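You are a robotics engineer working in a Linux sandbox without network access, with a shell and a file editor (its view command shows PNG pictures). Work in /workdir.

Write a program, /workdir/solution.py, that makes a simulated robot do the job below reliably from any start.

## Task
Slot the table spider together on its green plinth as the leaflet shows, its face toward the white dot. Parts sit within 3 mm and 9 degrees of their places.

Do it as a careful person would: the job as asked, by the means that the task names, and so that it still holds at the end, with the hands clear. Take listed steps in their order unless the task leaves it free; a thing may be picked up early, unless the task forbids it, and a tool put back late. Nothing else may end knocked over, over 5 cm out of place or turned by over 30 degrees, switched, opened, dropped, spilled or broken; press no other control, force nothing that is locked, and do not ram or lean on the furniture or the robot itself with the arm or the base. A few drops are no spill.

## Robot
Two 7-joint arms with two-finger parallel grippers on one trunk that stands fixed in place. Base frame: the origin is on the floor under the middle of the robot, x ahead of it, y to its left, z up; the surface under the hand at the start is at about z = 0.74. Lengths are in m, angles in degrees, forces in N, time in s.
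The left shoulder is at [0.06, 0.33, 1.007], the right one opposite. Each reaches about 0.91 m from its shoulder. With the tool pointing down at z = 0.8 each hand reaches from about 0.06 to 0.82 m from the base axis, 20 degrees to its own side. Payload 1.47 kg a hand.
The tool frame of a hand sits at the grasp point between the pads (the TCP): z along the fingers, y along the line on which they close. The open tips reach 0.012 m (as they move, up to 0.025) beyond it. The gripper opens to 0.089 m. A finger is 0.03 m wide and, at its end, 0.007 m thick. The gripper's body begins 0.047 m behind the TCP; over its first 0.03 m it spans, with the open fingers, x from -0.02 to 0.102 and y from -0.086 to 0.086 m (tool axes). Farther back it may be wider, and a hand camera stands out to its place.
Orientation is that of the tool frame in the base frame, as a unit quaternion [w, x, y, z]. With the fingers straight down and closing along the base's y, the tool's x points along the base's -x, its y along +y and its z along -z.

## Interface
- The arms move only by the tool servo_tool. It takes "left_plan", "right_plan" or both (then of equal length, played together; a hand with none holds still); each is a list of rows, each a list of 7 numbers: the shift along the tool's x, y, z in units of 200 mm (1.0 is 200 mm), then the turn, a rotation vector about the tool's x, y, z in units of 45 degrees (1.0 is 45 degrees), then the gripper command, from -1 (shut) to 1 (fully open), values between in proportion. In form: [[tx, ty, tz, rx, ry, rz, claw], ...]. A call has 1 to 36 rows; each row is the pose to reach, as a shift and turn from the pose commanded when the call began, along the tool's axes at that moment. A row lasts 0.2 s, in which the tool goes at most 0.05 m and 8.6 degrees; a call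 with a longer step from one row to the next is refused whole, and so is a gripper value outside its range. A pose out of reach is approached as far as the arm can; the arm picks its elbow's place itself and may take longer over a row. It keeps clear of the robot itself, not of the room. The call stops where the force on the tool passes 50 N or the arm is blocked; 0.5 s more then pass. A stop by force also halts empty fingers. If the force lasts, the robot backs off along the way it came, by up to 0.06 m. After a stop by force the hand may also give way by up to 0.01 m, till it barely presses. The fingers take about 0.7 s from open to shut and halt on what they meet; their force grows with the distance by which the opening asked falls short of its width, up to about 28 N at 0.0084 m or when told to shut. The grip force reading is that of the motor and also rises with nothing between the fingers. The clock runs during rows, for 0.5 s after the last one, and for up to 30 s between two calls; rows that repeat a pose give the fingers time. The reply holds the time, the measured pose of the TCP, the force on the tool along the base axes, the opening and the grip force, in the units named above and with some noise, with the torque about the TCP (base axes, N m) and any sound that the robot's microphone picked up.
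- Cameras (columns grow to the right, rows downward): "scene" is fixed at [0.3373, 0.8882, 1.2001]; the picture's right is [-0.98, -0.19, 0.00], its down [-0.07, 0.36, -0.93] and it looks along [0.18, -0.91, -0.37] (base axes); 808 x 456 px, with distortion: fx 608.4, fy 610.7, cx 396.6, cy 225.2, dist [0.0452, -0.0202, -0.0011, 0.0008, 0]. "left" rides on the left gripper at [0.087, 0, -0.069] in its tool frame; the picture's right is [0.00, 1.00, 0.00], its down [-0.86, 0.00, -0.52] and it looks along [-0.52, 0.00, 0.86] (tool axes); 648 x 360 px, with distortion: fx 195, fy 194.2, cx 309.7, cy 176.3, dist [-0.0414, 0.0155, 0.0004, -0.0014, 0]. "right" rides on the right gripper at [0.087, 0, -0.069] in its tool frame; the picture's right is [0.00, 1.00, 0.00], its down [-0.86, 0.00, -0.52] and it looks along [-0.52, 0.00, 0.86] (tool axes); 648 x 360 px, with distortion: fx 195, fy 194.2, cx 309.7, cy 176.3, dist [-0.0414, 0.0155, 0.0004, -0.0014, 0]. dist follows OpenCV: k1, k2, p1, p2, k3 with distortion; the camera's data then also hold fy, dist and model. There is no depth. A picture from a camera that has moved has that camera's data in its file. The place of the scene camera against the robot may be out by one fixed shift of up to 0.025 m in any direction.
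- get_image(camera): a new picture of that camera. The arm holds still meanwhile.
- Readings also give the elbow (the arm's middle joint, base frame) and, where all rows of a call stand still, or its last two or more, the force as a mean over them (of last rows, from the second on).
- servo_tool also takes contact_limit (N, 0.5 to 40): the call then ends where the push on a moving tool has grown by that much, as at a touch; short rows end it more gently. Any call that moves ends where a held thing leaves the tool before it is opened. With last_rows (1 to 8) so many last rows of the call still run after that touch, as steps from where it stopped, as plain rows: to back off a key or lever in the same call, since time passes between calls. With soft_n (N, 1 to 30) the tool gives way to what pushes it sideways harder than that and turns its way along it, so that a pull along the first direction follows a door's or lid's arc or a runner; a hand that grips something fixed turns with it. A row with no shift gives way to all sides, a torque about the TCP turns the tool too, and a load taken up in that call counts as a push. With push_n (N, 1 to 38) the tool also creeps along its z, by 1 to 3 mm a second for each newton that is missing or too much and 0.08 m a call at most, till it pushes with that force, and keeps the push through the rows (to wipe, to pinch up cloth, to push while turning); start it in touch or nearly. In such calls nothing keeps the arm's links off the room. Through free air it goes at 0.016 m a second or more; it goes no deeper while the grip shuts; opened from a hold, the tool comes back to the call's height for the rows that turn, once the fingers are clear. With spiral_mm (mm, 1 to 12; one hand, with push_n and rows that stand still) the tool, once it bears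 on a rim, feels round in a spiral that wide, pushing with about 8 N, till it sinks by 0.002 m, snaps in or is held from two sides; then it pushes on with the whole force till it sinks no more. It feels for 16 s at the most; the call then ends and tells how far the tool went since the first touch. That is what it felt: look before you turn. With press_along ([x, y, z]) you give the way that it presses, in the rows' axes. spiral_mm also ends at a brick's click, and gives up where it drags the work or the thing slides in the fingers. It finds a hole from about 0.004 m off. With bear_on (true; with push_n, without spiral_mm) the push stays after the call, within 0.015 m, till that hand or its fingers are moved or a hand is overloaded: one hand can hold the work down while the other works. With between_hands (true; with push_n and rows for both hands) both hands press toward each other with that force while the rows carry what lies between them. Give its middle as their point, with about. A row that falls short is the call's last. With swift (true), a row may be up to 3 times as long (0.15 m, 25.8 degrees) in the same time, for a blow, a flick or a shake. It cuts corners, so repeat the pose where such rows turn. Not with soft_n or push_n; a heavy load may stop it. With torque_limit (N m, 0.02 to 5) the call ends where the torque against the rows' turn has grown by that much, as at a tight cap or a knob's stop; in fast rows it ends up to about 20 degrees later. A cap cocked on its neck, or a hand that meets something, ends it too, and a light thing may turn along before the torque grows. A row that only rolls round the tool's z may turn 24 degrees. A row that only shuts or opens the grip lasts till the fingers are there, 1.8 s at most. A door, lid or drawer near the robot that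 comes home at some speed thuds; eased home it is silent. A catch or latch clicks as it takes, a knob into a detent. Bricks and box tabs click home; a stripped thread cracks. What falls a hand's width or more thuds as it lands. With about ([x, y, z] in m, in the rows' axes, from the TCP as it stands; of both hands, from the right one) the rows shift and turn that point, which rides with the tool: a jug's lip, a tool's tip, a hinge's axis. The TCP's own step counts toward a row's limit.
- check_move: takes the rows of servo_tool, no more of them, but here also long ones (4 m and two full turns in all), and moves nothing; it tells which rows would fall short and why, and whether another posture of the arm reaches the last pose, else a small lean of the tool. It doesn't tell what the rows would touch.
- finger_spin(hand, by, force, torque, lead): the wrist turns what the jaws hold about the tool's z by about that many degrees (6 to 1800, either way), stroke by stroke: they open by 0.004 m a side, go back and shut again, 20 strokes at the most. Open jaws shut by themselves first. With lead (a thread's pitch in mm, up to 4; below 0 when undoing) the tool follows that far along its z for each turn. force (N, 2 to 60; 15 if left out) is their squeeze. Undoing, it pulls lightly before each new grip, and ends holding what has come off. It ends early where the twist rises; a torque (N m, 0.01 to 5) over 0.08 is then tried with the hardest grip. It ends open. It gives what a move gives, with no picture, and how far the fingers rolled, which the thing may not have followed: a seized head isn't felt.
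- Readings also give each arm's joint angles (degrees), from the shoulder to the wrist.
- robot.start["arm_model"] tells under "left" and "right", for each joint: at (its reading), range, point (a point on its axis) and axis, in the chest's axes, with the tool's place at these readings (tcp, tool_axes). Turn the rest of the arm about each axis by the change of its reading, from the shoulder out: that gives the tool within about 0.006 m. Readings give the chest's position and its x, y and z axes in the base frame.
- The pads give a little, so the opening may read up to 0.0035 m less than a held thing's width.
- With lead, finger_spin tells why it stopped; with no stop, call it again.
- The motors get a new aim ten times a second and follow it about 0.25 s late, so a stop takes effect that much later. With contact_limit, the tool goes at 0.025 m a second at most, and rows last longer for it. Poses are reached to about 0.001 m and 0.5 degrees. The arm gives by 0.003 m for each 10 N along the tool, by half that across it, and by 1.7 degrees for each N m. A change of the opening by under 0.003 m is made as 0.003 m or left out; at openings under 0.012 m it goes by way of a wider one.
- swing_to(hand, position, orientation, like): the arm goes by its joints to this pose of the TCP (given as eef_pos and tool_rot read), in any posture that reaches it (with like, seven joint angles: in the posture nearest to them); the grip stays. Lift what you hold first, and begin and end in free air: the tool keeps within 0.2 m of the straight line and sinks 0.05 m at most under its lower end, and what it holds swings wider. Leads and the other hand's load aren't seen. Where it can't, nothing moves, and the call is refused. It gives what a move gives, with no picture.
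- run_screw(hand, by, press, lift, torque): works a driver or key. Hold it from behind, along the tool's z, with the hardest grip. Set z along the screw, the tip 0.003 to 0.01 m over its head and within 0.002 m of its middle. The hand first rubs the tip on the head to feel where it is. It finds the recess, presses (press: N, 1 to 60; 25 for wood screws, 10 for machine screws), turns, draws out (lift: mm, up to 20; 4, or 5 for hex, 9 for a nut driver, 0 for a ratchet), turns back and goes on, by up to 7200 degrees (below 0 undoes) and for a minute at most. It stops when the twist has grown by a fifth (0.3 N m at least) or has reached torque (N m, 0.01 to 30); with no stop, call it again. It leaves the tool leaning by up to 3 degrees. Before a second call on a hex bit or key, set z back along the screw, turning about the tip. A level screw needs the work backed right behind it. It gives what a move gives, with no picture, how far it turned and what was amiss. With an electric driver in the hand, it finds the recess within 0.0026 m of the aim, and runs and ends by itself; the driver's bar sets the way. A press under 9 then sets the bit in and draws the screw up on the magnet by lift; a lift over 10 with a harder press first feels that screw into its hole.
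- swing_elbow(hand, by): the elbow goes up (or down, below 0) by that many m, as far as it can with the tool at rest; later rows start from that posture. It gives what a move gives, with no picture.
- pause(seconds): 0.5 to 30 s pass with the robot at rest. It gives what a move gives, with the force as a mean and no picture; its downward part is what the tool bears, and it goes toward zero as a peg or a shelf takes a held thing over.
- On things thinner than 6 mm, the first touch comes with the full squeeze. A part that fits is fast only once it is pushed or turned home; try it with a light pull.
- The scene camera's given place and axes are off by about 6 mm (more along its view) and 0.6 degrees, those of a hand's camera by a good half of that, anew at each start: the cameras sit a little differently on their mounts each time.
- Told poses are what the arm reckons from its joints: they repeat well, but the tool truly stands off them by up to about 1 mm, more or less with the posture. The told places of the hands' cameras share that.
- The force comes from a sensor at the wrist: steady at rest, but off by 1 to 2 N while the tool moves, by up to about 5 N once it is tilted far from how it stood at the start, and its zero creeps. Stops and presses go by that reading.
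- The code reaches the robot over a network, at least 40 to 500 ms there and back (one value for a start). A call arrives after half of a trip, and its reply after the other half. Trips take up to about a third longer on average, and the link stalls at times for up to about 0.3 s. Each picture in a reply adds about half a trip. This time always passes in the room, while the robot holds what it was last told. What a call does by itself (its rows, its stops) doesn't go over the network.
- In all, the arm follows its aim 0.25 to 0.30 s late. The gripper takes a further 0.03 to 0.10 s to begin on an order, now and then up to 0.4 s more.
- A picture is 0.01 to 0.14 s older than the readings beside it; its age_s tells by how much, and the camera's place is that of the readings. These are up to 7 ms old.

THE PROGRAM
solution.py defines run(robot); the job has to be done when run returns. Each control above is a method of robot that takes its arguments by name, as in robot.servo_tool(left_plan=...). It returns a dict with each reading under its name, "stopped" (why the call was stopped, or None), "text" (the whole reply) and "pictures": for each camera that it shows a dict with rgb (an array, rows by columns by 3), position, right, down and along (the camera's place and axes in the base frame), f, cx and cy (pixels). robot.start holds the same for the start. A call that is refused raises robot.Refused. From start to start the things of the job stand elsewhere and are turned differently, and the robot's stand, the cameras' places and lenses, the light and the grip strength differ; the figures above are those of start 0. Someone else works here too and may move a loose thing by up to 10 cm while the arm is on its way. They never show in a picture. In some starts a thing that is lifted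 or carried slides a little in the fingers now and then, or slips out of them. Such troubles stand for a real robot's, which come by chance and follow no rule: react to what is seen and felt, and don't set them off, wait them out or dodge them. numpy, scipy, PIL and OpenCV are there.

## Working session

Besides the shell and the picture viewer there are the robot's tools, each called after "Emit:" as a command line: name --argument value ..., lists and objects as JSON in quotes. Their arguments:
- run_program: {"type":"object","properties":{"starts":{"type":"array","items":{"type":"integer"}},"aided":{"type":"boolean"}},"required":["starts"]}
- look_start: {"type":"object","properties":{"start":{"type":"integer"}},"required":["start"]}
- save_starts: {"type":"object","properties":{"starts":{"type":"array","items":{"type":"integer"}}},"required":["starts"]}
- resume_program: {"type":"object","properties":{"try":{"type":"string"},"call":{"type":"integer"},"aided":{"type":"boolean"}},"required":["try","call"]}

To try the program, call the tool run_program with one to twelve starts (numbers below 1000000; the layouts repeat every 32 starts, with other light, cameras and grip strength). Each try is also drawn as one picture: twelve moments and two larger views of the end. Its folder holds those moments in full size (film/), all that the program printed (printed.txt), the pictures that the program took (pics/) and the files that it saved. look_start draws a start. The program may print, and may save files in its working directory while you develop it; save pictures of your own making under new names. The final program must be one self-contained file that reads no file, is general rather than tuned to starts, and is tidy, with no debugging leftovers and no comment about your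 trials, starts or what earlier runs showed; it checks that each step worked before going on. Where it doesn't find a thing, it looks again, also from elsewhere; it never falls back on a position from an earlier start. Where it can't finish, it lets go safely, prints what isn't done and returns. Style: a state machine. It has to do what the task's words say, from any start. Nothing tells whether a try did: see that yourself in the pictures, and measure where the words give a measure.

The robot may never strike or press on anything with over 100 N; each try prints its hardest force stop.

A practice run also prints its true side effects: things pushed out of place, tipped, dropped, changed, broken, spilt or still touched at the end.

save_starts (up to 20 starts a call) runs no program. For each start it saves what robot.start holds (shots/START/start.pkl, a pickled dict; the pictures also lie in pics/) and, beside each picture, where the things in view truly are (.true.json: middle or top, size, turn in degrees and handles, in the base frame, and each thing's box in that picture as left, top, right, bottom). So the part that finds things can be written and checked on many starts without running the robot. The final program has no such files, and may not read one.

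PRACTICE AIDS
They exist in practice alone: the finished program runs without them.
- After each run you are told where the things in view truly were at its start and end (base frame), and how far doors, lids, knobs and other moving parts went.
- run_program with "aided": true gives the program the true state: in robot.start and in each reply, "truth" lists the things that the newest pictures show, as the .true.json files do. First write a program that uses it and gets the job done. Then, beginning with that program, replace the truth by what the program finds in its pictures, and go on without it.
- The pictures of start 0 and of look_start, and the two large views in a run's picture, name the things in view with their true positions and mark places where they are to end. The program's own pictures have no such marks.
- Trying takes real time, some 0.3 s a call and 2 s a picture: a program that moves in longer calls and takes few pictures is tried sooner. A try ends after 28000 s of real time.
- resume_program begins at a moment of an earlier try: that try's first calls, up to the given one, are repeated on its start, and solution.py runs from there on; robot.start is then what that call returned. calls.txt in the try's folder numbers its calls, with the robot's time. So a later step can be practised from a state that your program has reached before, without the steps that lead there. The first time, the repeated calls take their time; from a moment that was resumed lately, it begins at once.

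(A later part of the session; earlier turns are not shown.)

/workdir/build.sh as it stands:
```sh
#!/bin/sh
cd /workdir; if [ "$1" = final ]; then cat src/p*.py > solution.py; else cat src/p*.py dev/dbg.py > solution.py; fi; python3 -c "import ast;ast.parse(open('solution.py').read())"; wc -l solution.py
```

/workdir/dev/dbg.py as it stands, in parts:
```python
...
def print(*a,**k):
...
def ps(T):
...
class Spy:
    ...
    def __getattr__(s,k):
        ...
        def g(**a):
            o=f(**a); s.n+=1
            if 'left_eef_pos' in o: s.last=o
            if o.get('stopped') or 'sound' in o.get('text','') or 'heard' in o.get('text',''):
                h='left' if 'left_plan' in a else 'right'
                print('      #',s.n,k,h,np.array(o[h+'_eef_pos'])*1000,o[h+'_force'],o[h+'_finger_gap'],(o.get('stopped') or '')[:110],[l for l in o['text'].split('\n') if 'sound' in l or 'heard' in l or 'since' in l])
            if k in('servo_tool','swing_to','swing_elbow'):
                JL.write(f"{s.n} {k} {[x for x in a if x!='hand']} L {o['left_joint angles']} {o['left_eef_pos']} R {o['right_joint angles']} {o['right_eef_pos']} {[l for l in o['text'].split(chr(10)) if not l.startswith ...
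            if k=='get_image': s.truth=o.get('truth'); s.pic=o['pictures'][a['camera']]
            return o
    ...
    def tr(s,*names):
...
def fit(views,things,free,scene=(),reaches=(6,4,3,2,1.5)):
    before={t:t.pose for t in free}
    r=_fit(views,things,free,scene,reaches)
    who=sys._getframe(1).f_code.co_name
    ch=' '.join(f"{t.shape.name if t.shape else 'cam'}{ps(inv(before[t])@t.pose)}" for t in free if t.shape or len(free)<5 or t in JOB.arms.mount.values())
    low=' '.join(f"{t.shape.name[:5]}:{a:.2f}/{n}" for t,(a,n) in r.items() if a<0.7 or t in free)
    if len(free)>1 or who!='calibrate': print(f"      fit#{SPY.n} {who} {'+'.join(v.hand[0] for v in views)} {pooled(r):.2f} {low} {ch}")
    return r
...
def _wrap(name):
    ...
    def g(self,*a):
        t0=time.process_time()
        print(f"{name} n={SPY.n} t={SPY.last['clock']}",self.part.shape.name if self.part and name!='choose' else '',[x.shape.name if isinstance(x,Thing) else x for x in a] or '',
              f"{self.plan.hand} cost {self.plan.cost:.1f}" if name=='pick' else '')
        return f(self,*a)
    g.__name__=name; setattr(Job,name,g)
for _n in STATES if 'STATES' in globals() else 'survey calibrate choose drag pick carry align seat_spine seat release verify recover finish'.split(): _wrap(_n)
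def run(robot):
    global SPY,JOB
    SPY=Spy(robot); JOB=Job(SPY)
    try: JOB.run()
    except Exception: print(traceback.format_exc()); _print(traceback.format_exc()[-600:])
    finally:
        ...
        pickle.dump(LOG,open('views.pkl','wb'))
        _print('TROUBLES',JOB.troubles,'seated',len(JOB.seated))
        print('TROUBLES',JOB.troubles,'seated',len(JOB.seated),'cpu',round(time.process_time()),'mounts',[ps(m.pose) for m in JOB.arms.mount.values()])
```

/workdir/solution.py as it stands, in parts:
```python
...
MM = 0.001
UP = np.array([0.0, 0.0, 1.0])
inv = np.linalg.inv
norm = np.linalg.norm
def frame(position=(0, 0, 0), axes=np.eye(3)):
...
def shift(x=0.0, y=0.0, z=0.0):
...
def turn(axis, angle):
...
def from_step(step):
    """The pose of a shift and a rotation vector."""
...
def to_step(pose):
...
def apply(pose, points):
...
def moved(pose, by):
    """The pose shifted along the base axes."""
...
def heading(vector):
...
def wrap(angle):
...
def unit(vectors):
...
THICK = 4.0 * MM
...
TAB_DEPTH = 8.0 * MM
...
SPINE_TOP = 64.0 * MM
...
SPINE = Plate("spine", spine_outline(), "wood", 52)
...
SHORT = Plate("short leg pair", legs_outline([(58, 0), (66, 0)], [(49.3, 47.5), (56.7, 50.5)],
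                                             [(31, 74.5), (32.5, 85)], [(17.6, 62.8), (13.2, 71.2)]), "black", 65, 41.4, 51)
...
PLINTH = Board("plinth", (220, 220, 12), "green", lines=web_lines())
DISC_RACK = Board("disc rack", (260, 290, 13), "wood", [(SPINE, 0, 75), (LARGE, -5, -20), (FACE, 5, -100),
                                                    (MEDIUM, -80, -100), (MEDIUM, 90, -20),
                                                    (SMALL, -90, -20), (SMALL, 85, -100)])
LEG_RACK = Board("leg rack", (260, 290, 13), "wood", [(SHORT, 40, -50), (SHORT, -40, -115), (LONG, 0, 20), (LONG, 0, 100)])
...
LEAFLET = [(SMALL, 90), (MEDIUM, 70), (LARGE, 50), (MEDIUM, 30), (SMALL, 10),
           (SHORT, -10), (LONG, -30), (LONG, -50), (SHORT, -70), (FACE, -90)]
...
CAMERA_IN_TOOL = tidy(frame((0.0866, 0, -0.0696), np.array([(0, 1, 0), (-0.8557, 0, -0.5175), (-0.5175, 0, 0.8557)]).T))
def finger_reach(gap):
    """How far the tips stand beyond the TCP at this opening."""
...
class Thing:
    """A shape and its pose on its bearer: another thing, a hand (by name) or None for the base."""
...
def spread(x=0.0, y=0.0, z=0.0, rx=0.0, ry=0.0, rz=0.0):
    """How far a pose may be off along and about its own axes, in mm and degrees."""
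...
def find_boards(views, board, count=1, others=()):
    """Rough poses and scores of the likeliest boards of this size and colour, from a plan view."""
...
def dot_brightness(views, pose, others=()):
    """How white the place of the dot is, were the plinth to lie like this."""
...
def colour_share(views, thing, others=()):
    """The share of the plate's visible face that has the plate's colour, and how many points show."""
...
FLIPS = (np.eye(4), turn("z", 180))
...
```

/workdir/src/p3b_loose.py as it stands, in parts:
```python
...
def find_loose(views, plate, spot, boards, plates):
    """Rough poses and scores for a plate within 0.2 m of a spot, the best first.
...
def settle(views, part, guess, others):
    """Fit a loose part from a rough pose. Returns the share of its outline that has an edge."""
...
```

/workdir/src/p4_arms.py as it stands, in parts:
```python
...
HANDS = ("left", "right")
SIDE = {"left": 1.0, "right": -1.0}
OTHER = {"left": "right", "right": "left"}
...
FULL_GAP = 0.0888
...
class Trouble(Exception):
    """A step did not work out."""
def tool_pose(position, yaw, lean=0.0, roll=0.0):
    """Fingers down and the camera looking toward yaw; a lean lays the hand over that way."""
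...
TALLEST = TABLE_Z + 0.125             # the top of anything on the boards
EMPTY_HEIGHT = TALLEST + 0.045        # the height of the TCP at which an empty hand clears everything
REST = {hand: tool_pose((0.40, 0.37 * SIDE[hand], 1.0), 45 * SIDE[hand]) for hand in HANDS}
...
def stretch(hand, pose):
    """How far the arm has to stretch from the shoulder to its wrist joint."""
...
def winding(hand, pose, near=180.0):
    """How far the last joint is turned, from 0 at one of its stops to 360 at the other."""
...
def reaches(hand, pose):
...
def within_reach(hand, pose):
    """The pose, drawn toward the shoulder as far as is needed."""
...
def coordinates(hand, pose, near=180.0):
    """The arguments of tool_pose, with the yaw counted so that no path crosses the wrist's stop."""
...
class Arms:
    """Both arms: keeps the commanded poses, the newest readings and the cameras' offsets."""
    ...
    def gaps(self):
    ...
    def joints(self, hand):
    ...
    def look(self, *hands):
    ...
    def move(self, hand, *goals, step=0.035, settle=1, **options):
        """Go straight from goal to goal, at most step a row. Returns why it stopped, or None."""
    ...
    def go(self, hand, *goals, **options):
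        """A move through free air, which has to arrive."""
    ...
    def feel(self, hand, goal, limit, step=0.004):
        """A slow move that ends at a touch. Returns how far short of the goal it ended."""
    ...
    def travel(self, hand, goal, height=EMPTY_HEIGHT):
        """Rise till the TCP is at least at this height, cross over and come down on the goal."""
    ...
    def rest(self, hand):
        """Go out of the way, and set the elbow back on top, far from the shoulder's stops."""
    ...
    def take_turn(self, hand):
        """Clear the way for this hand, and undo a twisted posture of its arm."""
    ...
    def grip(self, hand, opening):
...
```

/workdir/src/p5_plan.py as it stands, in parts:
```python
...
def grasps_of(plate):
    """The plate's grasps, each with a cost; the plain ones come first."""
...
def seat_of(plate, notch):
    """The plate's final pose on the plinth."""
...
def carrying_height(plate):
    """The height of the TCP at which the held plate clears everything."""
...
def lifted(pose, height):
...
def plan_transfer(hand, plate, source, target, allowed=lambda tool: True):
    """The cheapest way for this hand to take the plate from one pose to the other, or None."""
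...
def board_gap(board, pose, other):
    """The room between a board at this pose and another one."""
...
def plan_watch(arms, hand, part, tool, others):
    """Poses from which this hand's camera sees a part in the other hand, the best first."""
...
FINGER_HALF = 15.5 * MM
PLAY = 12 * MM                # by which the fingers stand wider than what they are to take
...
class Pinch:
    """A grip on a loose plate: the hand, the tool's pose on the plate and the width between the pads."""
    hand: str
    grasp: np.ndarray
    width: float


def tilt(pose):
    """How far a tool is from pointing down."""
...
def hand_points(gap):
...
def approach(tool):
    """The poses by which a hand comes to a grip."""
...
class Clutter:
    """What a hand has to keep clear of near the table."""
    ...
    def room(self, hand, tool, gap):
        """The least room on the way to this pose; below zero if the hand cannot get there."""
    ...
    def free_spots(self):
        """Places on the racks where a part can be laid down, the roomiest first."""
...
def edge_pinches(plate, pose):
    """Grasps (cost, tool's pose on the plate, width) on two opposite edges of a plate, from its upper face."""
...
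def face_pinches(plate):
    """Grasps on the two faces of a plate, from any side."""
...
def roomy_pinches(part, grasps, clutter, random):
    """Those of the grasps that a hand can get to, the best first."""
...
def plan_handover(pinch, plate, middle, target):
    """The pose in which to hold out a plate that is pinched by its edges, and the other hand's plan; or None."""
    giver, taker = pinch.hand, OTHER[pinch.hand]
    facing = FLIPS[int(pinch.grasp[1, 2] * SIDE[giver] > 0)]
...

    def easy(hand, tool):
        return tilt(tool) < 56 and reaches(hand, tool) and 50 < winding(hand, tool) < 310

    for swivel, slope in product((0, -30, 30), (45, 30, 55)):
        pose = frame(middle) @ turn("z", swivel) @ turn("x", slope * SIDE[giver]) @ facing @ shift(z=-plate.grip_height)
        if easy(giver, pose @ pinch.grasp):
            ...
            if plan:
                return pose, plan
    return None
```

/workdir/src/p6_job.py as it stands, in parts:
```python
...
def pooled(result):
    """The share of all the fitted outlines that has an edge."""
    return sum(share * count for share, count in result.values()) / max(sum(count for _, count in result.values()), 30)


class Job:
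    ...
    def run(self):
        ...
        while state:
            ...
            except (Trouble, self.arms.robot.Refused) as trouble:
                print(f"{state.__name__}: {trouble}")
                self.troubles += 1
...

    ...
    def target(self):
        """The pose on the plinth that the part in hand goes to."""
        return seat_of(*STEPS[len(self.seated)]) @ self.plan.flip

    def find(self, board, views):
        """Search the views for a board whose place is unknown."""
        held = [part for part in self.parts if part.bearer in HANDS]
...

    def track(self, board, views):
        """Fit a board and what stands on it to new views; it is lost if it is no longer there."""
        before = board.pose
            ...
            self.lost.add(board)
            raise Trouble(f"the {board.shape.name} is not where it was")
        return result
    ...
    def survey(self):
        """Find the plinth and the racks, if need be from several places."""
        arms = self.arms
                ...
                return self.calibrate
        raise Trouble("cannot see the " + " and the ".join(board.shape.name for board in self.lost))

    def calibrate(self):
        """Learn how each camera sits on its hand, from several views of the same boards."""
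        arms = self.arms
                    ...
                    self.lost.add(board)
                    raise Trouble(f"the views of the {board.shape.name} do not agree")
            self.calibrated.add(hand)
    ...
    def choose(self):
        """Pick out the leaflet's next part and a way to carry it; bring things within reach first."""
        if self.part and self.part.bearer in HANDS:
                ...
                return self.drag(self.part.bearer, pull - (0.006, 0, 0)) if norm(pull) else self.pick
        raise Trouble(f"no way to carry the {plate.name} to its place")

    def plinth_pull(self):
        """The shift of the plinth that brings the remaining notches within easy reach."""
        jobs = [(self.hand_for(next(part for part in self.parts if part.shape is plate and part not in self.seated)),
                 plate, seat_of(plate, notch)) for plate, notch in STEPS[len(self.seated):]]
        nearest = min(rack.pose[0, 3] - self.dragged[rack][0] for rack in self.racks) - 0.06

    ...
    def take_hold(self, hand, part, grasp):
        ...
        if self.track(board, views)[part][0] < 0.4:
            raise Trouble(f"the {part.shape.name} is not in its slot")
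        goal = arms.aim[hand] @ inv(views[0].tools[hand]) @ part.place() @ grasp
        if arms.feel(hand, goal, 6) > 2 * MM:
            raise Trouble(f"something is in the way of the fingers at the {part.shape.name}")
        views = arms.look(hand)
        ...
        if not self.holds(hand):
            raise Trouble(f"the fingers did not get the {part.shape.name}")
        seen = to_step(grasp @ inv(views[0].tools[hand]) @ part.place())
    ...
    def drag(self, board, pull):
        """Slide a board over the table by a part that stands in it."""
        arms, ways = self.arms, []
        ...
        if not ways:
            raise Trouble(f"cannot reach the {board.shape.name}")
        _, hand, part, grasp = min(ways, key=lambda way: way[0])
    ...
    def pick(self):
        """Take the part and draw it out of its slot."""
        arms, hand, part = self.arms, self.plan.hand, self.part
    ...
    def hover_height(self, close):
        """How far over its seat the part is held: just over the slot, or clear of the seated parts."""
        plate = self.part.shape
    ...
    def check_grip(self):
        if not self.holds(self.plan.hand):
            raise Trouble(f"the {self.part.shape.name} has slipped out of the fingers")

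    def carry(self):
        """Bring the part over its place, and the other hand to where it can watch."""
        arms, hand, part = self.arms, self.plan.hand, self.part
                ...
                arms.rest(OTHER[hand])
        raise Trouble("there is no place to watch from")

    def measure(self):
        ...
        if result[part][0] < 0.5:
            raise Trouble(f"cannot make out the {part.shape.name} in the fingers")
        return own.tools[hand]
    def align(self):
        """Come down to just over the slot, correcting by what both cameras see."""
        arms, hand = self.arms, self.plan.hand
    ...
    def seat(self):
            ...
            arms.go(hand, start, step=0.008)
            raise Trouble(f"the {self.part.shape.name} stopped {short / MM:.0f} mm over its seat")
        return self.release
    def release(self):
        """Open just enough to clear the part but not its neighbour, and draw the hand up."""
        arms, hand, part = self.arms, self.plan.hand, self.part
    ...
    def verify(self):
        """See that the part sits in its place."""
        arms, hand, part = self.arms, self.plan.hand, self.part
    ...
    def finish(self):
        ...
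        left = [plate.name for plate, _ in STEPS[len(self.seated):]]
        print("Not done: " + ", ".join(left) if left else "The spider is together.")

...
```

```bash
cd /workdir; sed -i 's/tilt(tool) < 56 and/tilt(tool) < 63 and/; s/product((0, -30, 30), (45, 30, 55))/product((0, -30, 30), (45, 30, 60))/' src/p5_plan.py
cp src/p6_job.py dev/p6_old.txt
cat > src/p6_bench.py <<'E'
# ---------------------------------------------------------------------------------------------
# What is where
# ---------------------------------------------------------------------------------------------
STEPS = [(SPINE, 0)] + LEAFLET
BOARD_SPREAD = spread(4, 4, 1, 0.3, 0.3, 1.5)
WIDE_SEARCH = (10, 7, 5, 3, 2, 1.5)


def pooled(result):
    """The share of all the fitted outlines that has an edge."""
    return sum(share * count for share, count in result.values()) / max(sum(count for _, count in result.values()), 30)


def sits_at(part, seat):
    """Whether a part's pose is, within what the task allows, the given one."""
    miss = to_step(inv(seat @ frame(part.shape.middle)) @ part.pose @ frame(part.shape.middle))
    return norm(miss[:3]) < 2.3 * MM and norm(miss[3:]) < 6


class Bench:
    """The boards and the parts. A part is borne by a rack, a hand or the plinth, or else it is loose."""

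    def __init__(self):
        self.plinth = Thing(PLINTH, np.eye(4))
        self.racks = [Thing(shape, np.eye(4)) for shape in (DISC_RACK, LEG_RACK)]
        self.boards = [self.plinth] + self.racks
        self.parts = [Thing(plate, pose, rack) for rack in self.racks for plate, pose in rack.shape.slots]
        self.lost = set(self.boards)
        self.dragged = {board: np.zeros(3) for board in self.boards}
        self.seated = []

    def group(self, board):
        return [board] + [part for part in self.parts if part.bearer is board]

    def scene(self, *but):
        """The things whose places are known."""
        return [thing for thing in self.boards + self.parts if not {thing, thing.bearer} & self.lost and thing not in but]

    def waiting(self, plate):
        return [part for part in self.parts if part.shape is plate and part not in self.seated]

    def next_seat(self):
        return seat_of(*STEPS[len(self.seated)])

    def hand_for(self, position):
        return "left" if position[1] > self.plinth.pose[1, 3] else "right"

    def find(self, board, views, roughly_known):
        """Search the views for a board whose place is unknown."""
        held = [part for part in self.parts if part.bearer in HANDS]
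        group, guesses, last = self.group(board), [], board.pose
        for pose, score in find_boards(views, board.shape, 1 if board is self.plinth else 3, held):
            for angle in range(0, 360, 90 if board is self.plinth else 180):
                board.pose = pose @ turn("z", angle)
                if board is self.plinth:
                    evidence = dot_brightness(views, board.pose, group[1:])
                elif group[1:]:
                    evidence = np.mean([colour_share(views, part, group)[0] for part in group[1:]])
                else:
                    evidence = float(norm(to_step(inv(last) @ board.pose) / np.repeat([0.15, 60], 3)) < 1)
                if score > 0.35 and evidence > 0.3:
                    guesses.append((evidence * score, board.pose))
        for _, board.pose in sorted(guesses, key=lambda guess: -guess[0])[:2]:
            slacks = {view.slack: spread(3, 3, 8, 0.5, 0.5, 0.5) for view in roughly_known}
            result = fit(views, group, {board: spread(6, 6, 0.5, 0.2, 0.2, 3), **slacks}, group + held, WIDE_SEARCH)
            if pooled(result) > 0.5:
                self.lost.discard(board)
                return
        board.pose = last

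    def track(self, board, views):
        """Fit a board and what stands on it to new views; it is lost if it is no longer there."""
        before = board.pose
        result = fit(views, self.group(board), {board: BOARD_SPREAD}, self.scene())
        if max(result[board][0] * (result[board][1] > 80), pooled(result)) < 0.6:
            board.pose = before
            self.lost.add(board)
            raise Trouble(f"the {board.shape.name} is not where it was")
        return result

    def find_part(self, part, views, spot):
        """Search the views for a loose part near a spot. Returns the share of its outline that is borne out."""
        others = self.scene(part)
        found = find_loose(views, part.shape, spot, self.boards, [thing for thing in others if thing not in self.boards])
        guesses = [part.pose]
        for pose, score in found:
            middles = np.array([apply(guess, part.shape.middle) for guess in guesses[1:]]).reshape(-1, 3)
            if score > 0.3 and len(guesses) < 4 and (norm(middles - apply(pose, part.shape.middle), axis=1) > 5 * MM).all():
                guesses.append(pose)
        guesses.append(self.plinth.pose @ self.next_seat())
        share, part.pose = max(((settle(views, part, guess, others), part.pose) for guess in guesses), key=lambda outcome: outcome[0])
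        return share

    def plinth_pull(self, placer=None):
        """The shift of the plinth that brings the remaining notches within easy reach.

        A placer is the hand that is to put in the next part, if that is not the one on its rack's side.
        """
        home = {plate: self.hand_for(rack.pose[:3, 3]) for rack in self.racks for plate, _ in rack.shape.slots}
        jobs = [(home[plate], plate, seat_of(plate, notch)) for plate, notch in STEPS[len(self.seated):]]
        if placer:
            jobs[0] = (placer, *jobs[0][1:])
        nearest = min(rack.pose[0, 3] - self.dragged[rack][0] for rack in self.racks) - 0.06

        def cost(pull):
            pose = moved(self.plinth.pose, pull)
            reserve = moved(pose, (0.006 * (norm(pull) > 0), 0, 0))
            plans = [plan_transfer(hand, plate, reserve @ seat, reserve @ seat) for hand, plate, seat in jobs]
            total = max(plan.cost if plan else 1000 for plan in plans)
            if norm(pull):
                squeeze = max(0.008 - min(board_gap(self.plinth, pose, rack) for rack in self.racks), 0)
                total += (1 if len(self.seated) == 1 else 100) + 20 * norm(pull) + 200 * max(nearest - pose[0, 3], 0) + 2000 * squeeze
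            return total

        pulls = [np.array([-back, side, 0]) for back in np.arange(0, max(self.plinth.pose[0, 3] - nearest + 0.06, 0.01), 0.015)
                 for side in (0, -0.02, 0.02)]
        return pulls[0] if cost(pulls[0]) < 2 else min(pulls, key=cost)


E
cat > src/p7_job.py <<'E'
# ---------------------------------------------------------------------------------------------
# The job: each state is a method that returns the next one
# ---------------------------------------------------------------------------------------------
MOST_TROUBLES = 30
TRIES_A_HOLD = 4


class Job:
    def __init__(self, robot):
        self.arms, self.bench = Arms(robot), Bench()
        self.random = np.random.default_rng(0)
        self.calibrated = set()
        self.part = None              # the part in work
        self.plan = None              # how it goes to its seat
        self.pinch = None             # how it is taken, or held
        self.handover = None          # where it changes hands
        self.onward = None            # the state that goes on with it once it is in a hand
        self.pull = None              # the board to drag, and by how much
        self.drop = 0.0               # how far the held part is over its seat
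        self.put_off = set()          # loose parts that wait while their twin goes first
        self.troubles = self.tries = 0

    def run(self):
        state = self.survey
        while state:
            try:
                state = state()
            except (Trouble, self.arms.robot.Refused) as trouble:
                print(f"{state.__name__}: {trouble}")
                self.troubles += 1
                self.tries += 1
                if state == self.finish:
                    break
                state = self.recover if self.troubles <= MOST_TROUBLES + 2 else self.finish
        missing = [plate.name for plate, _ in STEPS[len(self.bench.seated):]]
        print("Not done: " + ", ".join(missing) if missing else "The spider is together.")

    # ----- looking round ---------------------------------------------------------------------

    def survey(self):
        """Find the plinth and the racks, if need be from several places."""
        arms, bench = self.arms, self.bench
        for place in None, (0.47, 0.17, 20), (0.55, 0.25, 280), (0.5, 0.3, 70):
            for hand in HANDS:
                if place and hand != self.holder():
                    arms.travel(hand, tool_pose((place[0], place[1] * SIDE[hand], 1.02), place[2] * SIDE[hand]))
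            views = arms.look(*HANDS)
            for board in bench.boards:
                if board in bench.lost:
                    bench.find(board, views, [view for view in views if view.hand not in self.calibrated])
            if bench.lost.isdisjoint(bench.boards):
                return self.calibrate
        raise Trouble("cannot see the " + " and the ".join(board.shape.name for board in bench.boards if board in bench.lost))

    def calibrate(self):
        """Learn how each camera sits on its hand, from several views of the same boards."""
        arms, bench = self.arms, self.bench
        for hand in [hand for hand in HANDS if hand not in self.calibrated]:
            arms.take_turn(hand)
            arms.opening[hand] = 0.0
            boards = [bench.plinth, max(bench.racks, key=lambda rack: SIDE[hand] * rack.pose[1, 3])]
            focus, views = np.mean([board.pose[:3, 3] for board in boards], axis=0), []
            for yaw, lean, back, height in (30, 0, 0.12, 0.22), (100, 20, 0.03, 0.19), (190, 0, 0.02, 0.18), (270, 0, 0.03, 0.17):
                pose = frame(focus) @ tool_pose((0, 0, height), yaw * SIDE[hand], lean)
                arms.travel(hand, within_reach(hand, moved(pose, back * unit(pose[:3, 0] * (1, 1, 0)))))
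                views += arms.look(hand)
            free = {arms.mount[hand]: spread(3, 3, 7, 0.5, 0.5, 0.5), **{board: spread(8, 8, 0.5, 0.15, 0.15, 3) for board in boards},
                    **{view.slack: spread(0.3, 0.3, 0.3, 0.06, 0.06, 0.06) for view in views}}
            fit(views, boards, free, bench.scene(), WIDE_SEARCH)
            for view, board in product(views, boards):
                result = fit([view], bench.group(board), {board: spread(1, 1, 0.5)}, bench.scene(), (1.5,))
                if result[board][1] > 60 and max(result[board][0], pooled(result)) < 0.5:
                    arms.mount[hand].pose = np.eye(4)
                    bench.lost.add(board)
                    raise Trouble(f"the views of the {board.shape.name} do not agree")
            self.calibrated.add(hand)
        return self.choose

    def look_around(self, spot):
        """Five views of a spot from all sides; the boards near it are fitted to them."""
        arms, bench, views = self.arms, self.bench, []
        hand = bench.hand_for(spot)
        arms.take_turn(hand)
        arms.opening[hand] = 0.0
        for yaw, x, y in (70, -0.13, -0.09), (70, 0, -0.03), (110, 0.1, -0.09), (250, 0.1, 0.09), (290, -0.13, 0.09):
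            pose = tool_pose((0, 0, EMPTY_HEIGHT + 0.01), yaw * SIDE[hand])
            eye = np.array([spot[0] + x, spot[1] + y * SIDE[hand], 0])
            arms.travel(hand, within_reach(hand, moved(pose, eye - CAMERA_IN_TOOL[0, 3] * pose[:3, 0])))
            views += arms.look(hand)
        for board in bench.boards:
            if norm(board.pose[:2, 3] - spot[:2]) < 0.25:
                bench.track(board, views)
        return views

    # ----- taking a part from its rack ---------------------------------------------------------

    def choose(self):
        """Pick out the leaflet's next part and a way to carry it; bring things within reach first."""
        bench = self.bench
        if self.holder():
            return self.onward if self.tries < TRIES_A_HOLD else self.lay_down
        if len(bench.seated) == len(STEPS):
            return self.put_back
        plate = STEPS[len(bench.seated)][0]
        self.part = min(bench.waiting(plate), key=lambda part: (2 * (part in self.put_off) + (part.bearer is not None),
                                                                -part.place()[0, 3] if plate is SHORT else part.place()[0, 3]))
        if self.part.bearer is None:
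            return self.search
        self.pull = bench.plinth, bench.plinth_pull() if bench.seated else np.zeros(3)
        if self.pull[1].any():
            return self.drag
        hand = bench.hand_for(self.part.bearer.pose[:3, 3])
        for back in np.arange(0, 0.12, 0.005):
            self.plan = plan_transfer(hand, plate, moved(self.part.place(), (-back, 0, 0)), bench.plinth.pose @ bench.next_seat())
            if self.plan:
                self.pull = self.part.bearer, np.array([-back - 0.006, 0, 0])
                return self.drag if back else self.pick
        raise Trouble(f"no way to carry the {plate.name} to its place")

    def close_on(self, hand, part, grasp):
        """Close the fingers on a part that stands in a board. Returns its pose in the tool frame."""
        arms, bench, board = self.arms, self.bench, part.bearer
        arms.take_turn(hand)
        arms.opening[hand] = 0.04 if board in bench.racks or len(bench.seated) < 2 else 0.008
        arms.travel(hand, within_reach(hand, moved(lifted(part.place() @ grasp, EMPTY_HEIGHT), (-0.03, 0, 0))))
        bench.track(board, arms.look(hand))
        arms.go(hand, moved(part.place() @ grasp, 0.028 * UP), step=0.02)
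        views = arms.look(hand)
        share, count = bench.track(board, views)[part]
        if count > 30 and share < 0.4 and board in bench.racks:
            self.let_slip(part)
            raise Trouble(f"the {part.shape.name} is not in its slot")
        if arms.feel(hand, arms.aim[hand] @ inv(views[0].tools[hand]) @ part.place() @ grasp, 6) > 2 * MM:
            raise Trouble(f"something is in the way of the fingers at the {part.shape.name}")
        views = arms.look(hand)
        bench.track(board, views)
        if not arms.grab(hand, THICK):
            if board in bench.racks:
                self.let_slip(part)
            raise Trouble(f"the fingers did not get the {part.shape.name}")
        seen = to_step(grasp @ inv(views[0].tools[hand]) @ part.place())
        return inv(grasp) @ from_step(seen * (1, 0, 1, 0, 1, 0))

    def drag(self):
        """Slide a board over the table by a part that stands in it."""
        arms, bench, (board, pull), ways = self.arms, self.bench, self.pull, []
        for hand, part, flip in product(HANDS, bench.group(board)[1:], FLIPS):
            for cost, grasp in grasps_of(part.shape) if part.shape is not SPINE or len(bench.seated) < 2 else ():
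                tool = part.place() @ flip @ grasp
                if all(reaches(hand, moved(tool, by)) for by in (0 * UP, 0.03 * UP, pull)):
                    ways.append((cost + 30 * norm(tool[:2, 3] - board.pose[:2, 3]) + stretch(hand, tool)
                                 + 100 * (board is bench.plinth and part is not bench.seated[-1]), hand, part, flip @ grasp))
        if not ways:
            raise Trouble(f"cannot reach the {board.shape.name}")
        _, hand, part, grasp = min(ways, key=lambda way: way[0])
        self.close_on(hand, part, grasp)
        start = arms.aim[hand]
        arms.feel(hand, moved(start, pull), 14, step=0.005)
        done = (arms.aim[hand] - start)[:3, 3] * (1, 1, 0)
        board.pose = moved(board.pose, done)
        bench.dragged[board] += done
        arms.grip(hand, 0.03 if board in bench.racks or len(bench.seated) < 2 else 0.008)
        arms.go(hand, moved(arms.aim[hand], 0.03 * UP), step=0.015)
        bench.track(board, arms.look(hand))
        return self.choose

    def pick(self):
        """Take the part and draw it out of its slot."""
        self.pinch, self.onward = Pinch(self.plan.hand, self.plan.grasp, THICK), self.carry
        return self.draw_out(self.close_on(self.plan.hand, self.part, self.plan.grasp), 0.022 * UP)

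    def draw_out(self, in_tool, way):
        """Note that the part is in the hand, and move it gently off what it rests on."""
        arms, hand = self.arms, self.pinch.hand
        self.part.pose, self.part.bearer, self.tries = in_tool, hand, 0
        self.put_off.discard(self.part)
        if arms.feel(hand, moved(arms.aim[hand], way), 12) > 4 * MM:
            self.let_slip(self.part)
            raise Trouble(f"the {self.part.shape.name} did not come along")
        return self.onward

    def holder(self):
        return self.part.bearer if self.part and self.part.bearer in HANDS else None

    def check_grip(self):
        if not self.arms.holds(self.pinch.hand, self.pinch.width):
            raise Trouble(f"the {self.part.shape.name} has slipped out of the fingers")

    def let_slip(self, part):
        """Note that a part is loose, somewhere near where it was last."""
        part.pose, part.bearer = part.place(self.arms.poses()), None
        self.bench.lost.add(part)

    # ----- putting it in its place -------------------------------------------------------------

    def target(self):
        """The pose on the plinth that the part in hand goes to."""
        return self.bench.next_seat() @ self.plan.flip

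    def hover_height(self, close):
        """How far over its seat the part is held: just over the slot, or clear of the seated parts."""
        plate = self.part.shape
        if plate is SPINE:
            return TAB_DEPTH + (0.004 if close else 0.025)
        tops = [SPINE_TOP] + [other.pose[2, 3] + min(other.shape.height, 0.077) for other in self.bench.seated[-2:] if not close]
        return max(tops) + (0.005 if close else 0.012) - plate.mouth - self.target()[2, 3]

    def over_seat(self, height):
        return self.bench.plinth.pose @ shift(z=height) @ self.target() @ inv(self.part.pose)

    def carry(self):
        """Bring the part over its place, and the other hand to where it can watch."""
        arms, bench, hand, part = self.arms, self.bench, self.plan.hand, self.part
        height = carrying_height(part.shape)
        arms.rest(OTHER[hand])
        arms.travel(hand, within_reach(hand, lifted(self.over_seat(0), height)), height)
        self.check_grip()
        bench.track(bench.plinth, arms.look(hand))
        arms.go(hand, self.over_seat(self.hover_height(False)), step=0.02)
        arms.opening[OTHER[hand]] = 0.0
        poses = plan_watch(arms, OTHER[hand], part, arms.aim[hand], bench.scene(part))
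        if not poses:
            raise Trouble("there is no place to watch from")
        arms.travel(OTHER[hand], poses[6 * self.tries % len(poses)])
        return self.align

    def look_together(self):
        """Views of the plinth from the working hand and from the watching one, tied together."""
        bench, hand = self.bench, self.plan.hand
        own, other = views = self.arms.look(hand, OTHER[hand])
        bench.track(bench.plinth, [own])
        fit([other], bench.group(bench.plinth), {other.slack: spread(2, 2, 2, 0.5, 0.5, 0.5)}, bench.scene())
        return views, {bench.plinth: BOARD_SPREAD, other.slack: spread(1, 1, 1, 0.3, 0.3, 0.3)}

    def measure(self):
        """Fit the held part, which may have slid, and the plinth. Returns the tool's pose as its camera tells it."""
        bench, part = self.bench, self.part
        self.check_grip()
        views, free = self.look_together()
        last, outcomes = part.pose, []
        for give, reaches_px, favour in (0.5, (2, 1.5), 0.03), (5, WIDE_SEARCH, 0):
            part.pose = last
            share = fit(views, [part], {part: spread(give, 0.3, give, 0.3, give, 0.3)}, bench.scene(), reaches_px)[part][0]
            outcomes.append((share + favour, part.pose))
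        share, part.pose = max(outcomes, key=lambda outcome: outcome[0])
        if share < 0.5:
            part.pose = last
            raise Trouble(f"cannot make out the {part.shape.name} in the fingers")
        fit(views, bench.group(bench.plinth) + [part], {**free, part: spread(0.5, 0.2, 0.5, 0.2, 0.5, 0.2)}, bench.scene(), (2, 1.5))
        return views[0].tools[self.plan.hand]

    def align(self):
        """Come down to just over the slot, correcting by what both cameras see."""
        arms, hand = self.arms, self.plan.hand
        for attempt in range(6):
            tool = self.measure()
            goal = self.over_seat(self.hover_height(True))
            mouth = self.part.pose @ shift(z=self.part.shape.mouth)
            miss = to_step(inv(goal @ mouth) @ tool @ mouth)
            if norm(miss[:2]) < (0.5 + 0.15 * attempt) * MM and abs(miss[2]) < 2.5 * MM and norm(miss[3:]) < 1.5:
                self.drop = self.hover_height(True) + miss[2]
                return self.seat
            step = arms.aim[hand] @ inv(tool) @ goal
            arms.go(hand, lifted(step, arms.aim[hand][2, 3]), step, step=0.012)
        raise Trouble(f"cannot hold the {self.part.shape.name} steady over its slot")

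    def seat(self):
        """Lower the part into its slot. The spine, or a part that has missed twice, feels for the slot."""
        arms, hand = self.arms, self.plan.hand
        start = arms.aim[hand]
        bottom = moved(start, -(self.drop + 2 * MM) * UP)
        short = arms.feel(hand, bottom, 5, step=0.003) - 2 * MM
        if short > 3.5 * MM and (self.part.shape is SPINE or self.tries >= 2):
            arms.play(hand, [arms.aim[hand]] * 3, push_n=12, spiral_mm=3, press_along=(start[:3, :3].T @ -UP).tolist())
            arms.aim[hand] = arms.pose(hand)
            short = arms.aim[hand][2, 3] - bottom[2, 3] - 2 * MM
        self.check_grip()
        if short > 3.5 * MM:
            arms.go(hand, start, step=0.008)
            raise Trouble(f"the {self.part.shape.name} stopped {short / MM:.0f} mm over its seat")
        return self.release

    def release(self):
        """Open just enough to clear the part but not its neighbour, and draw the hand up."""
        arms, bench, hand, part = self.arms, self.bench, self.plan.hand, self.part
        arms.grip(hand, 0.02 if part.shape is SPINE else 0.008)
        part.pose, part.bearer = self.target(), bench.plinth
        aside = moved(arms.aim[hand], -0.8 * MM * bench.plinth.pose[:3, 0])
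        arms.go(hand, aside, moved(aside, 0.02 * UP), moved(aside, 0.065 * UP), step=0.01)
        return self.verify

    def sits_right(self, part, views, free):
        seat = part.pose
        result = fit(views, self.bench.group(self.bench.plinth) if free else [part], {**free, part: spread(1, 1, 4, 2, 3, 2)}, self.bench.scene())
        right, part.pose = result[part][0] > 0.5 and sits_at(part, seat), seat
        return right

    def verify(self):
        """See that the part sits in its place."""
        if not self.sits_right(self.part, *self.look_together()):
            raise Trouble(f"the {self.part.shape.name} does not sit right")
        self.bench.seated.append(self.part)
        self.arms.rest(OTHER[self.plan.hand])
        return self.choose

    # ----- getting a fallen part back ----------------------------------------------------------

    def search(self):
        """Look for the loose part round its last place, then over the whole table."""
        bench, part = self.bench, self.part
        bench.lost.add(part)
        last = apply(part.pose, part.shape.middle)
        others = [board.pose[:3, 3] + (x, 0, 0) for board in bench.boards for x in (-0.08, 0.1)]
        for spot in [last] + sorted(others, key=lambda spot: norm(spot - last)):
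            for _ in range(3):
                share = bench.find_part(part, self.look_around(spot), spot)
                place = apply(part.pose, part.shape.middle)
                if share > 0.6 and norm(place[:2] - spot[:2]) < 0.07:
                    bench.lost.discard(part)
                    return self.retrieve
                if share < 0.45 or norm(place[:2] - spot[:2]) < 0.02:
                    break
                spot = place
        part.pose = frame(last - part.shape.middle)
        self.put_off.add(part)
        raise Trouble(f"cannot find the {part.shape.name}")

    def retrieve(self):
        """Choose how to take the loose part: by its faces if it stands, by its edges if it lies."""
        bench, part, plate = self.bench, self.part, self.part.shape
        seat, clutter = bench.plinth.pose @ bench.next_seat(), Clutter(bench.scene(part))
        for flip in FLIPS[:1] if plate is SPINE else FLIPS:
            if sits_at(part, seat @ flip):
                part.pose, part.bearer = bench.next_seat() @ flip, bench.plinth
                bench.seated.append(part)
                return self.choose
        for play in 2 * PLAY, PLAY, PLAY / 3:
            plans = [plan_transfer(hand, plate, part.pose, seat, lambda tool: clutter.room(hand, tool, THICK + play) > (play - PLAY) / 4)
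                     for hand in HANDS]
            if any(plans):
                self.plan = min(filter(None, plans), key=lambda plan: plan.cost)
                self.pinch, self.onward = Pinch(self.plan.hand, self.plan.grasp, THICK, play), self.carry
                return self.pick_up
        pinches = roomy_pinches(part, edge_pinches(plate, part.pose), clutter, self.random)
        middle = (max(0.52, min(rack.pose[0, 3] for rack in bench.racks) - 0.1), 0, 0.97)
        for self.pinch in pinches[:80]:
            self.handover, self.plan = plan_handover(self.pinch, plate, middle, seat)
            if self.plan:
                self.onward = self.hand_over
                return self.pick_up
        for taker in {OTHER[pinch.hand] for pinch in pinches if bench.seated}:
            self.pull = bench.plinth, bench.plinth_pull(taker)
            if self.pull[1].any():
                return self.drag
        pinches += roomy_pinches(part, face_pinches(plate), clutter, self.random)
        if pinches:
            self.pinch, self.onward = pinches[0], self.lay_down
            self.troubles += 1
            return self.pick_up
        self.put_off.add(part)
        raise Trouble(f"no way to get at the {plate.name}")

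    def pick_up(self):
        """Take the loose part. Fingers that take it by its edges first feel for the surface beside it."""
        arms, part, pinch, hand = self.arms, self.part, self.pinch, self.pinch.hand
        arms.take_turn(hand)
        arms.opening[hand] = pinch.width + pinch.play
        path = approach(part.pose @ pinch.grasp)
        arms.travel(hand, within_reach(hand, path[0]))
        arms.go(hand, *path[1:3], step=0.015)
        views = arms.look(hand)
        share, count = fit(views, [part], {part: spread(1, 0.2, 1, 0.2, 1, 0.2)}, self.bench.scene(), (3, 2, 1.5))[part]
        if count > 60 and share < 0.35:
            raise Trouble(f"the {part.shape.name} has moved")
        goal = arms.aim[hand] @ inv(views[0].tools[hand]) @ part.pose @ pinch.grasp
        growth = finger_reach(pinch.width) - finger_reach(pinch.width + pinch.play)
        beyond = (growth + 2 * MM) * (pinch.width > THICK)
        if arms.feel(hand, goal @ shift(z=beyond), 4, step=0.003) > beyond + 2.8 * MM:
            raise Trouble(f"something is in the way of the fingers at the {part.shape.name}")
        if beyond:
            arms.go(hand, arms.aim[hand] @ shift(z=-growth - 0.3 * MM))
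        if not arms.grab(hand, pinch.width):
            raise Trouble(f"the fingers did not get the {part.shape.name}")
        in_tool = inv(arms.aim[hand]) @ goal @ inv(pinch.grasp) if beyond else inv(pinch.grasp)
        return self.draw_out(in_tool, 0.025 * unit(UP - goal[:3, 2]))

    def hand_over(self):
        """Hold the part out aslant; the other hand takes it by its faces."""
        arms, part, giver, taker = self.arms, self.part, self.pinch.hand, self.plan.hand
        arms.rest(taker)
        arms.travel(giver, self.handover @ self.pinch.grasp, TALLEST + 0.05 + part.shape.half_width)
        self.check_grip()
        arms.opening[taker] = THICK + 1.5 * PLAY
        tool = part.place(arms.poses()) @ self.plan.grasp
        arms.travel(taker, tool @ shift(z=-0.12))
        arms.go(taker, tool @ shift(z=-0.04), step=0.02)
        views = arms.look(giver, taker)
        free = {part: spread(3, 1, 3, 4, 6, 4), views[1].slack: spread(0.7, 0.7, 0.7, 0.15, 0.15, 0.15)}
        if fit(views, [part], free, [], WIDE_SEARCH)[part][0] < 0.4:
            raise Trouble(f"cannot make out the {part.shape.name} in the fingers")
        tool = part.place(arms.poses()) @ self.plan.grasp
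        arms.go(taker, tool @ shift(z=-0.03), step=0.02)
        if arms.feel(taker, tool, 3) > 2 * MM or not arms.grab(taker, THICK):
            raise Trouble(f"the {taker} hand did not get the {part.shape.name}")
        arms.grip(giver, self.pinch.width + self.pinch.play)
        part.pose, part.bearer = inv(self.plan.grasp), taker
        self.pinch, self.onward, self.tries = Pinch(taker, self.plan.grasp, THICK), self.carry, 0
        arms.go(giver, arms.aim[giver] @ shift(z=-0.08), step=0.02)
        return self.carry

    def lay_down(self):
        """Lay the held part on a free place of a rack, from where it can be taken anew."""
        arms, part, hand, width = self.arms, self.part, self.pinch.hand, self.pinch.width
        clutter = Clutter(self.bench.scene(part))
        for spot, yaw in product(clutter.free_spots(), self.random.permutation(np.arange(45, 316, 45))):
            tool = tool_pose(spot, yaw * SIDE[hand], 0, 35 * (width == THICK))
            body = apply(tool @ part.pose, part.shape.points[::3])
            lowest = min(body[:, 2].min() - THICK / 2, apply(tool, hand_points(width))[:, 2].min())
            by = np.r_[(spot - body.mean(0))[:2], spot[2] - lowest + 1 * MM]
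            tool = moved(tool, by)
            if clutter.room(hand, tool, width + PLAY) > 4 * MM and norm((body + by)[:, None, :2] - clutter.points[:, :2], axis=2).min() > 0.012:
                break
        else:
            raise Trouble(f"there is no room to lay the {part.shape.name} down")
        height = TALLEST + 0.05 + part.shape.half_width
        arms.rest(OTHER[hand])
        arms.travel(hand, within_reach(hand, lifted(tool, height)), height)
        arms.go(hand, moved(tool, 0.025 * UP), step=0.02)
        arms.feel(hand, tool, 4)
        self.let_slip(part)
        return self.recover

    # ----- ending ------------------------------------------------------------------------------

    def recover(self):
        """Get the empty hands clear, then look for whatever has moved."""
        arms, bench, part = self.arms, self.bench, self.part
        if self.holder() and not arms.holds(self.holder(), self.pinch.width):
            self.let_slip(part)
        if part and part.bearer is bench.plinth and part not in bench.seated:
            self.let_slip(part)
        for hand in sorted(HANDS, key=lambda hand: arms.aim[hand][2, 3], reverse=True):
            if hand != self.holder():
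                arms.withdraw(hand)
        if self.troubles > MOST_TROUBLES:
            return self.lay_down if self.holder() else self.finish
        return self.calibrate if bench.lost.isdisjoint(bench.boards) else self.survey

    def put_back(self):
        """Push the plinth back to where it stood, with the open fingers on its near edge."""
        arms, bench, plinth = self.arms, self.bench, self.bench.plinth
        way = -bench.dragged[plinth]
        while norm(way) > 0.03 and min(board_gap(plinth, moved(plinth.pose, way), rack) for rack in bench.racks) < 2 * MM:
            way = 0.9 * way
        if norm(way) <= 0.03:
            return self.review
        inward = max((sign * plinth.pose[:3, axis] for sign in (1, -1) for axis in (0, 1)), key=lambda axis: axis @ way)
        corner = plinth.pose[:3, 3] - inward * (PLINTH.half[0] + 0.008) - 3.5 * MM * UP
        tool = tool_pose(corner, heading(inward), 10) @ shift(x=FINGER_HALF, z=-finger_reach(FULL_GAP))
        hand = max(HANDS, key=lambda hand: wrap(winding(hand, moved(tool, way))))
        arms.take_turn(hand)
        arms.opening[hand] = FULL_GAP
        arms.travel(hand, moved(lifted(tool, EMPTY_HEIGHT), -0.02 * inward))
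        before = plinth.pose
        bench.track(plinth, arms.look(hand))
        tool = plinth.pose @ inv(before) @ tool
        arms.go(hand, moved(tool, 0.03 * UP - 0.01 * inward), step=0.02)
        if arms.feel(hand, tool, 4) > 2 * MM:
            raise Trouble("something is in the way of the fingers at the plinth")
        done = way - unit(way) * arms.feel(hand, moved(tool, way + 0.008 * inward), 14, step=0.005)
        plinth.pose, bench.dragged[plinth] = moved(plinth.pose, done), np.zeros(3)
        clear = moved(arms.aim[hand], -0.02 * inward)
        arms.go(hand, moved(clear, 4 * MM * UP), lifted(clear, EMPTY_HEIGHT), step=0.02)
        return self.review

    def review(self):
        """Look the finished spider over."""
        views = self.look_around(self.bench.plinth.pose[:3, 3])
        for part in self.bench.seated:
            if not self.sits_right(part, views, {}):
                print(f"Not sure that the {part.shape.name} still sits right.")
        return self.finish

    def finish(self):
        for hand in HANDS:
            self.arms.withdraw(hand)


def run(robot):
    Job(robot).run()
E
rm src/p6_job.py
python3 - <<'E'
p='src/p4_arms.py'; s=open(p).read()
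s=s.rstrip('\n')+'''

    def holds(self, hand, width):
        """Whether the fingers have halted on something of this width; the pads give a little."""
        return max(width - 4 * MM, 2 * MM) < self.gaps()[hand] < width + 2 * MM

    def grab(self, hand, width):
        self.grip(hand, 0.0)
        return self.holds(hand, width)

    def withdraw(self, hand):
        """Let go of whatever is between the fingers, back out and go to rest."""
        if self.opening[hand] == 0 and self.gaps()[hand] > 1 * MM:
            self.grip(hand, self.gaps()[hand] + (4 if self.holds(hand, THICK) else 10) * MM)
        if self.aim[hand][2, 3] < EMPTY_HEIGHT or self.opening[hand] > 0:
            self.move(hand, self.aim[hand] @ shift(z=-0.035 * (np.abs(self.aim[hand] - REST[hand]).max() > 0.02)), step=0.012)
        self.rest(hand)


'''
open(p,'w').write(s)
p='src/p5_plan.py'; s=open(p).read()
s=s.replace('''    """A grip on a loose plate: the hand, the tool's pose on the plate and the width between the pads."""
    hand: str
    grasp: np.ndarray
    width: float
''','''    """A grip on a plate: the hand, the tool's pose on the plate and the width between the pads."""
    hand: str
    grasp: np.ndarray
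    width: float
    play: float = PLAY
''')
s=s.replace('''                return pose, plan
    return None
''','''                return pose, plan
    return None, None
''').replace("and the other hand's plan; or None.","and the other hand's plan, if any.")
open(p,'w').write(s)
p='dev/dbg.py'; s=open(p).read()
s=s.replace("J=JOB\n","J=JOB.bench\n").replace("len(JOB.seated)","len(JOB.bench.seated)")
s=s.replace("'survey calibrate choose drag pick carry align seat_spine seat release verify recover finish'","'survey calibrate choose drag pick carry align seat release verify recover finish search retrieve pick_up hand_over lay_down put_back review'")
s=s.replace("""[x.shape.name if isinstance(x,Thing) else x for x in a] or '',
              f"{self.plan.hand} cost {self.plan.cost:.1f}" if name=='pick' else '')""","""(self.pull[0].shape.name,self.pull[1]) if name=='drag' else '',
              f"{self.plan.hand} cost {self.plan.cost:.1f}" if name=='pick' else '',
              (ps(self.part.pose),[t for t in SPY.known.values() if norm(np.subtract(t[1],apply(self.part.pose,self.part.shape.middle)))<0.012]) if name=='retrieve' else '',
              f"{self.pinch.hand} w{self.pinch.width*1000:.1f} play {self.pinch.play*1000:.0f} {ps(self.pinch.grasp)} tilt {tilt(self.part.pose@self.pinch.grasp):.0f} then {self.onward.__name__}" if name=='pick_up' else '',
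              f"gap {self.arms.gaps()[self.pinch.hand]}" if name=='hand_over' else '')
        if name=='search': SPY.known={}""")
s=s.replace("s.pic=o['pictures'][a['camera']]","s.known.update({(t[0],round(t[1][0],2),round(t[1][1],2)):t for t in s.tr('')})")
s=s.replace("if len(free)>1 or who!='calibrate':","if (len(free)>1 or who not in('calibrate','look_together')) and not (who=='settle' and reaches[0]==5):")
open(p,'w').write(s)
E
cat > dev/force.py <<'E'

# ---- practice only: open the fingers on the way, to rehearse the recovery
import random
_carry=Job.carry; _DONE=set()
def carry(self):
    k=len(self.bench.seated); arms=self.arms
    rng=random.Random(int(SPY.start['left_eef_pos'][0]*1e4)*100+k+SEED*7919+int(SPY.start['pictures']['scene']['cx']*1000))
    if k in _DONE or rng.random()>RATE: return _carry(self)
    _DONE.add(k); hand,part=self.plan.hand,self.part
    height=carrying_height(part.shape); a=arms.aim[hand]; u=rng.random()
    if u<0.4: arms.go(hand,moved(a,UP*(height-a[2,3])*u/0.4))
    else:
        goal=within_reach(hand,lifted(self.over_seat(0),height)); f=min((u-0.4)/0.55,1)
        c=(1-f)*coordinates(hand,lifted(a,height),arms.joints(hand)[6]+180)+f*coordinates(hand,goal)
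        arms.travel(hand,within_reach(hand,tool_pose(c[:3],*c[3:])),height)
    print('DROP',k,part.shape.name,round(u,2),part.place(arms.poses())[:3,3])
    arms.opening[hand]=0.012; arms.move(hand,moved(arms.aim[hand],(rng.gauss(0,.006),rng.gauss(0,.006),0.012))@turn('x',rng.gauss(0,2)),step=0.005); arms.grip(hand,0)
    raise Trouble('forced drop')
Job.carry=carry
E
cat > fb.sh <<'E'
#!/bin/sh
cd /workdir; ./build.sh; echo "RATE=$1; SEED=${2:-0}; MOST_TROUBLES=${3:-16}" >> solution.py; cat dev/force.py >> solution.py
E
chmod +x fb.sh; ./fb.sh 0.6
cat > dev/sm.sh <<'E'
#!/bin/bash
for k in "$@"; do for d in $(ls -d /workdir/runs/$(printf %03d $k)_*); do echo "== $(basename $d)"; grep -v '^      ' $d/log.txt | grep -E '^[a-z_]+: |Traceback|Error|^drag|TROUBLES|Not |^DROP|^retrieve|^pick_up|^lay_down' | grep -v 'forced drop' | sed 's/; the commanded pose.*//; s/ t=[0-9.]*//; s/  */ /g; s/ mounts.*//' | cut -c1-190; done; done
E
```

```text
1754 solution.py
```

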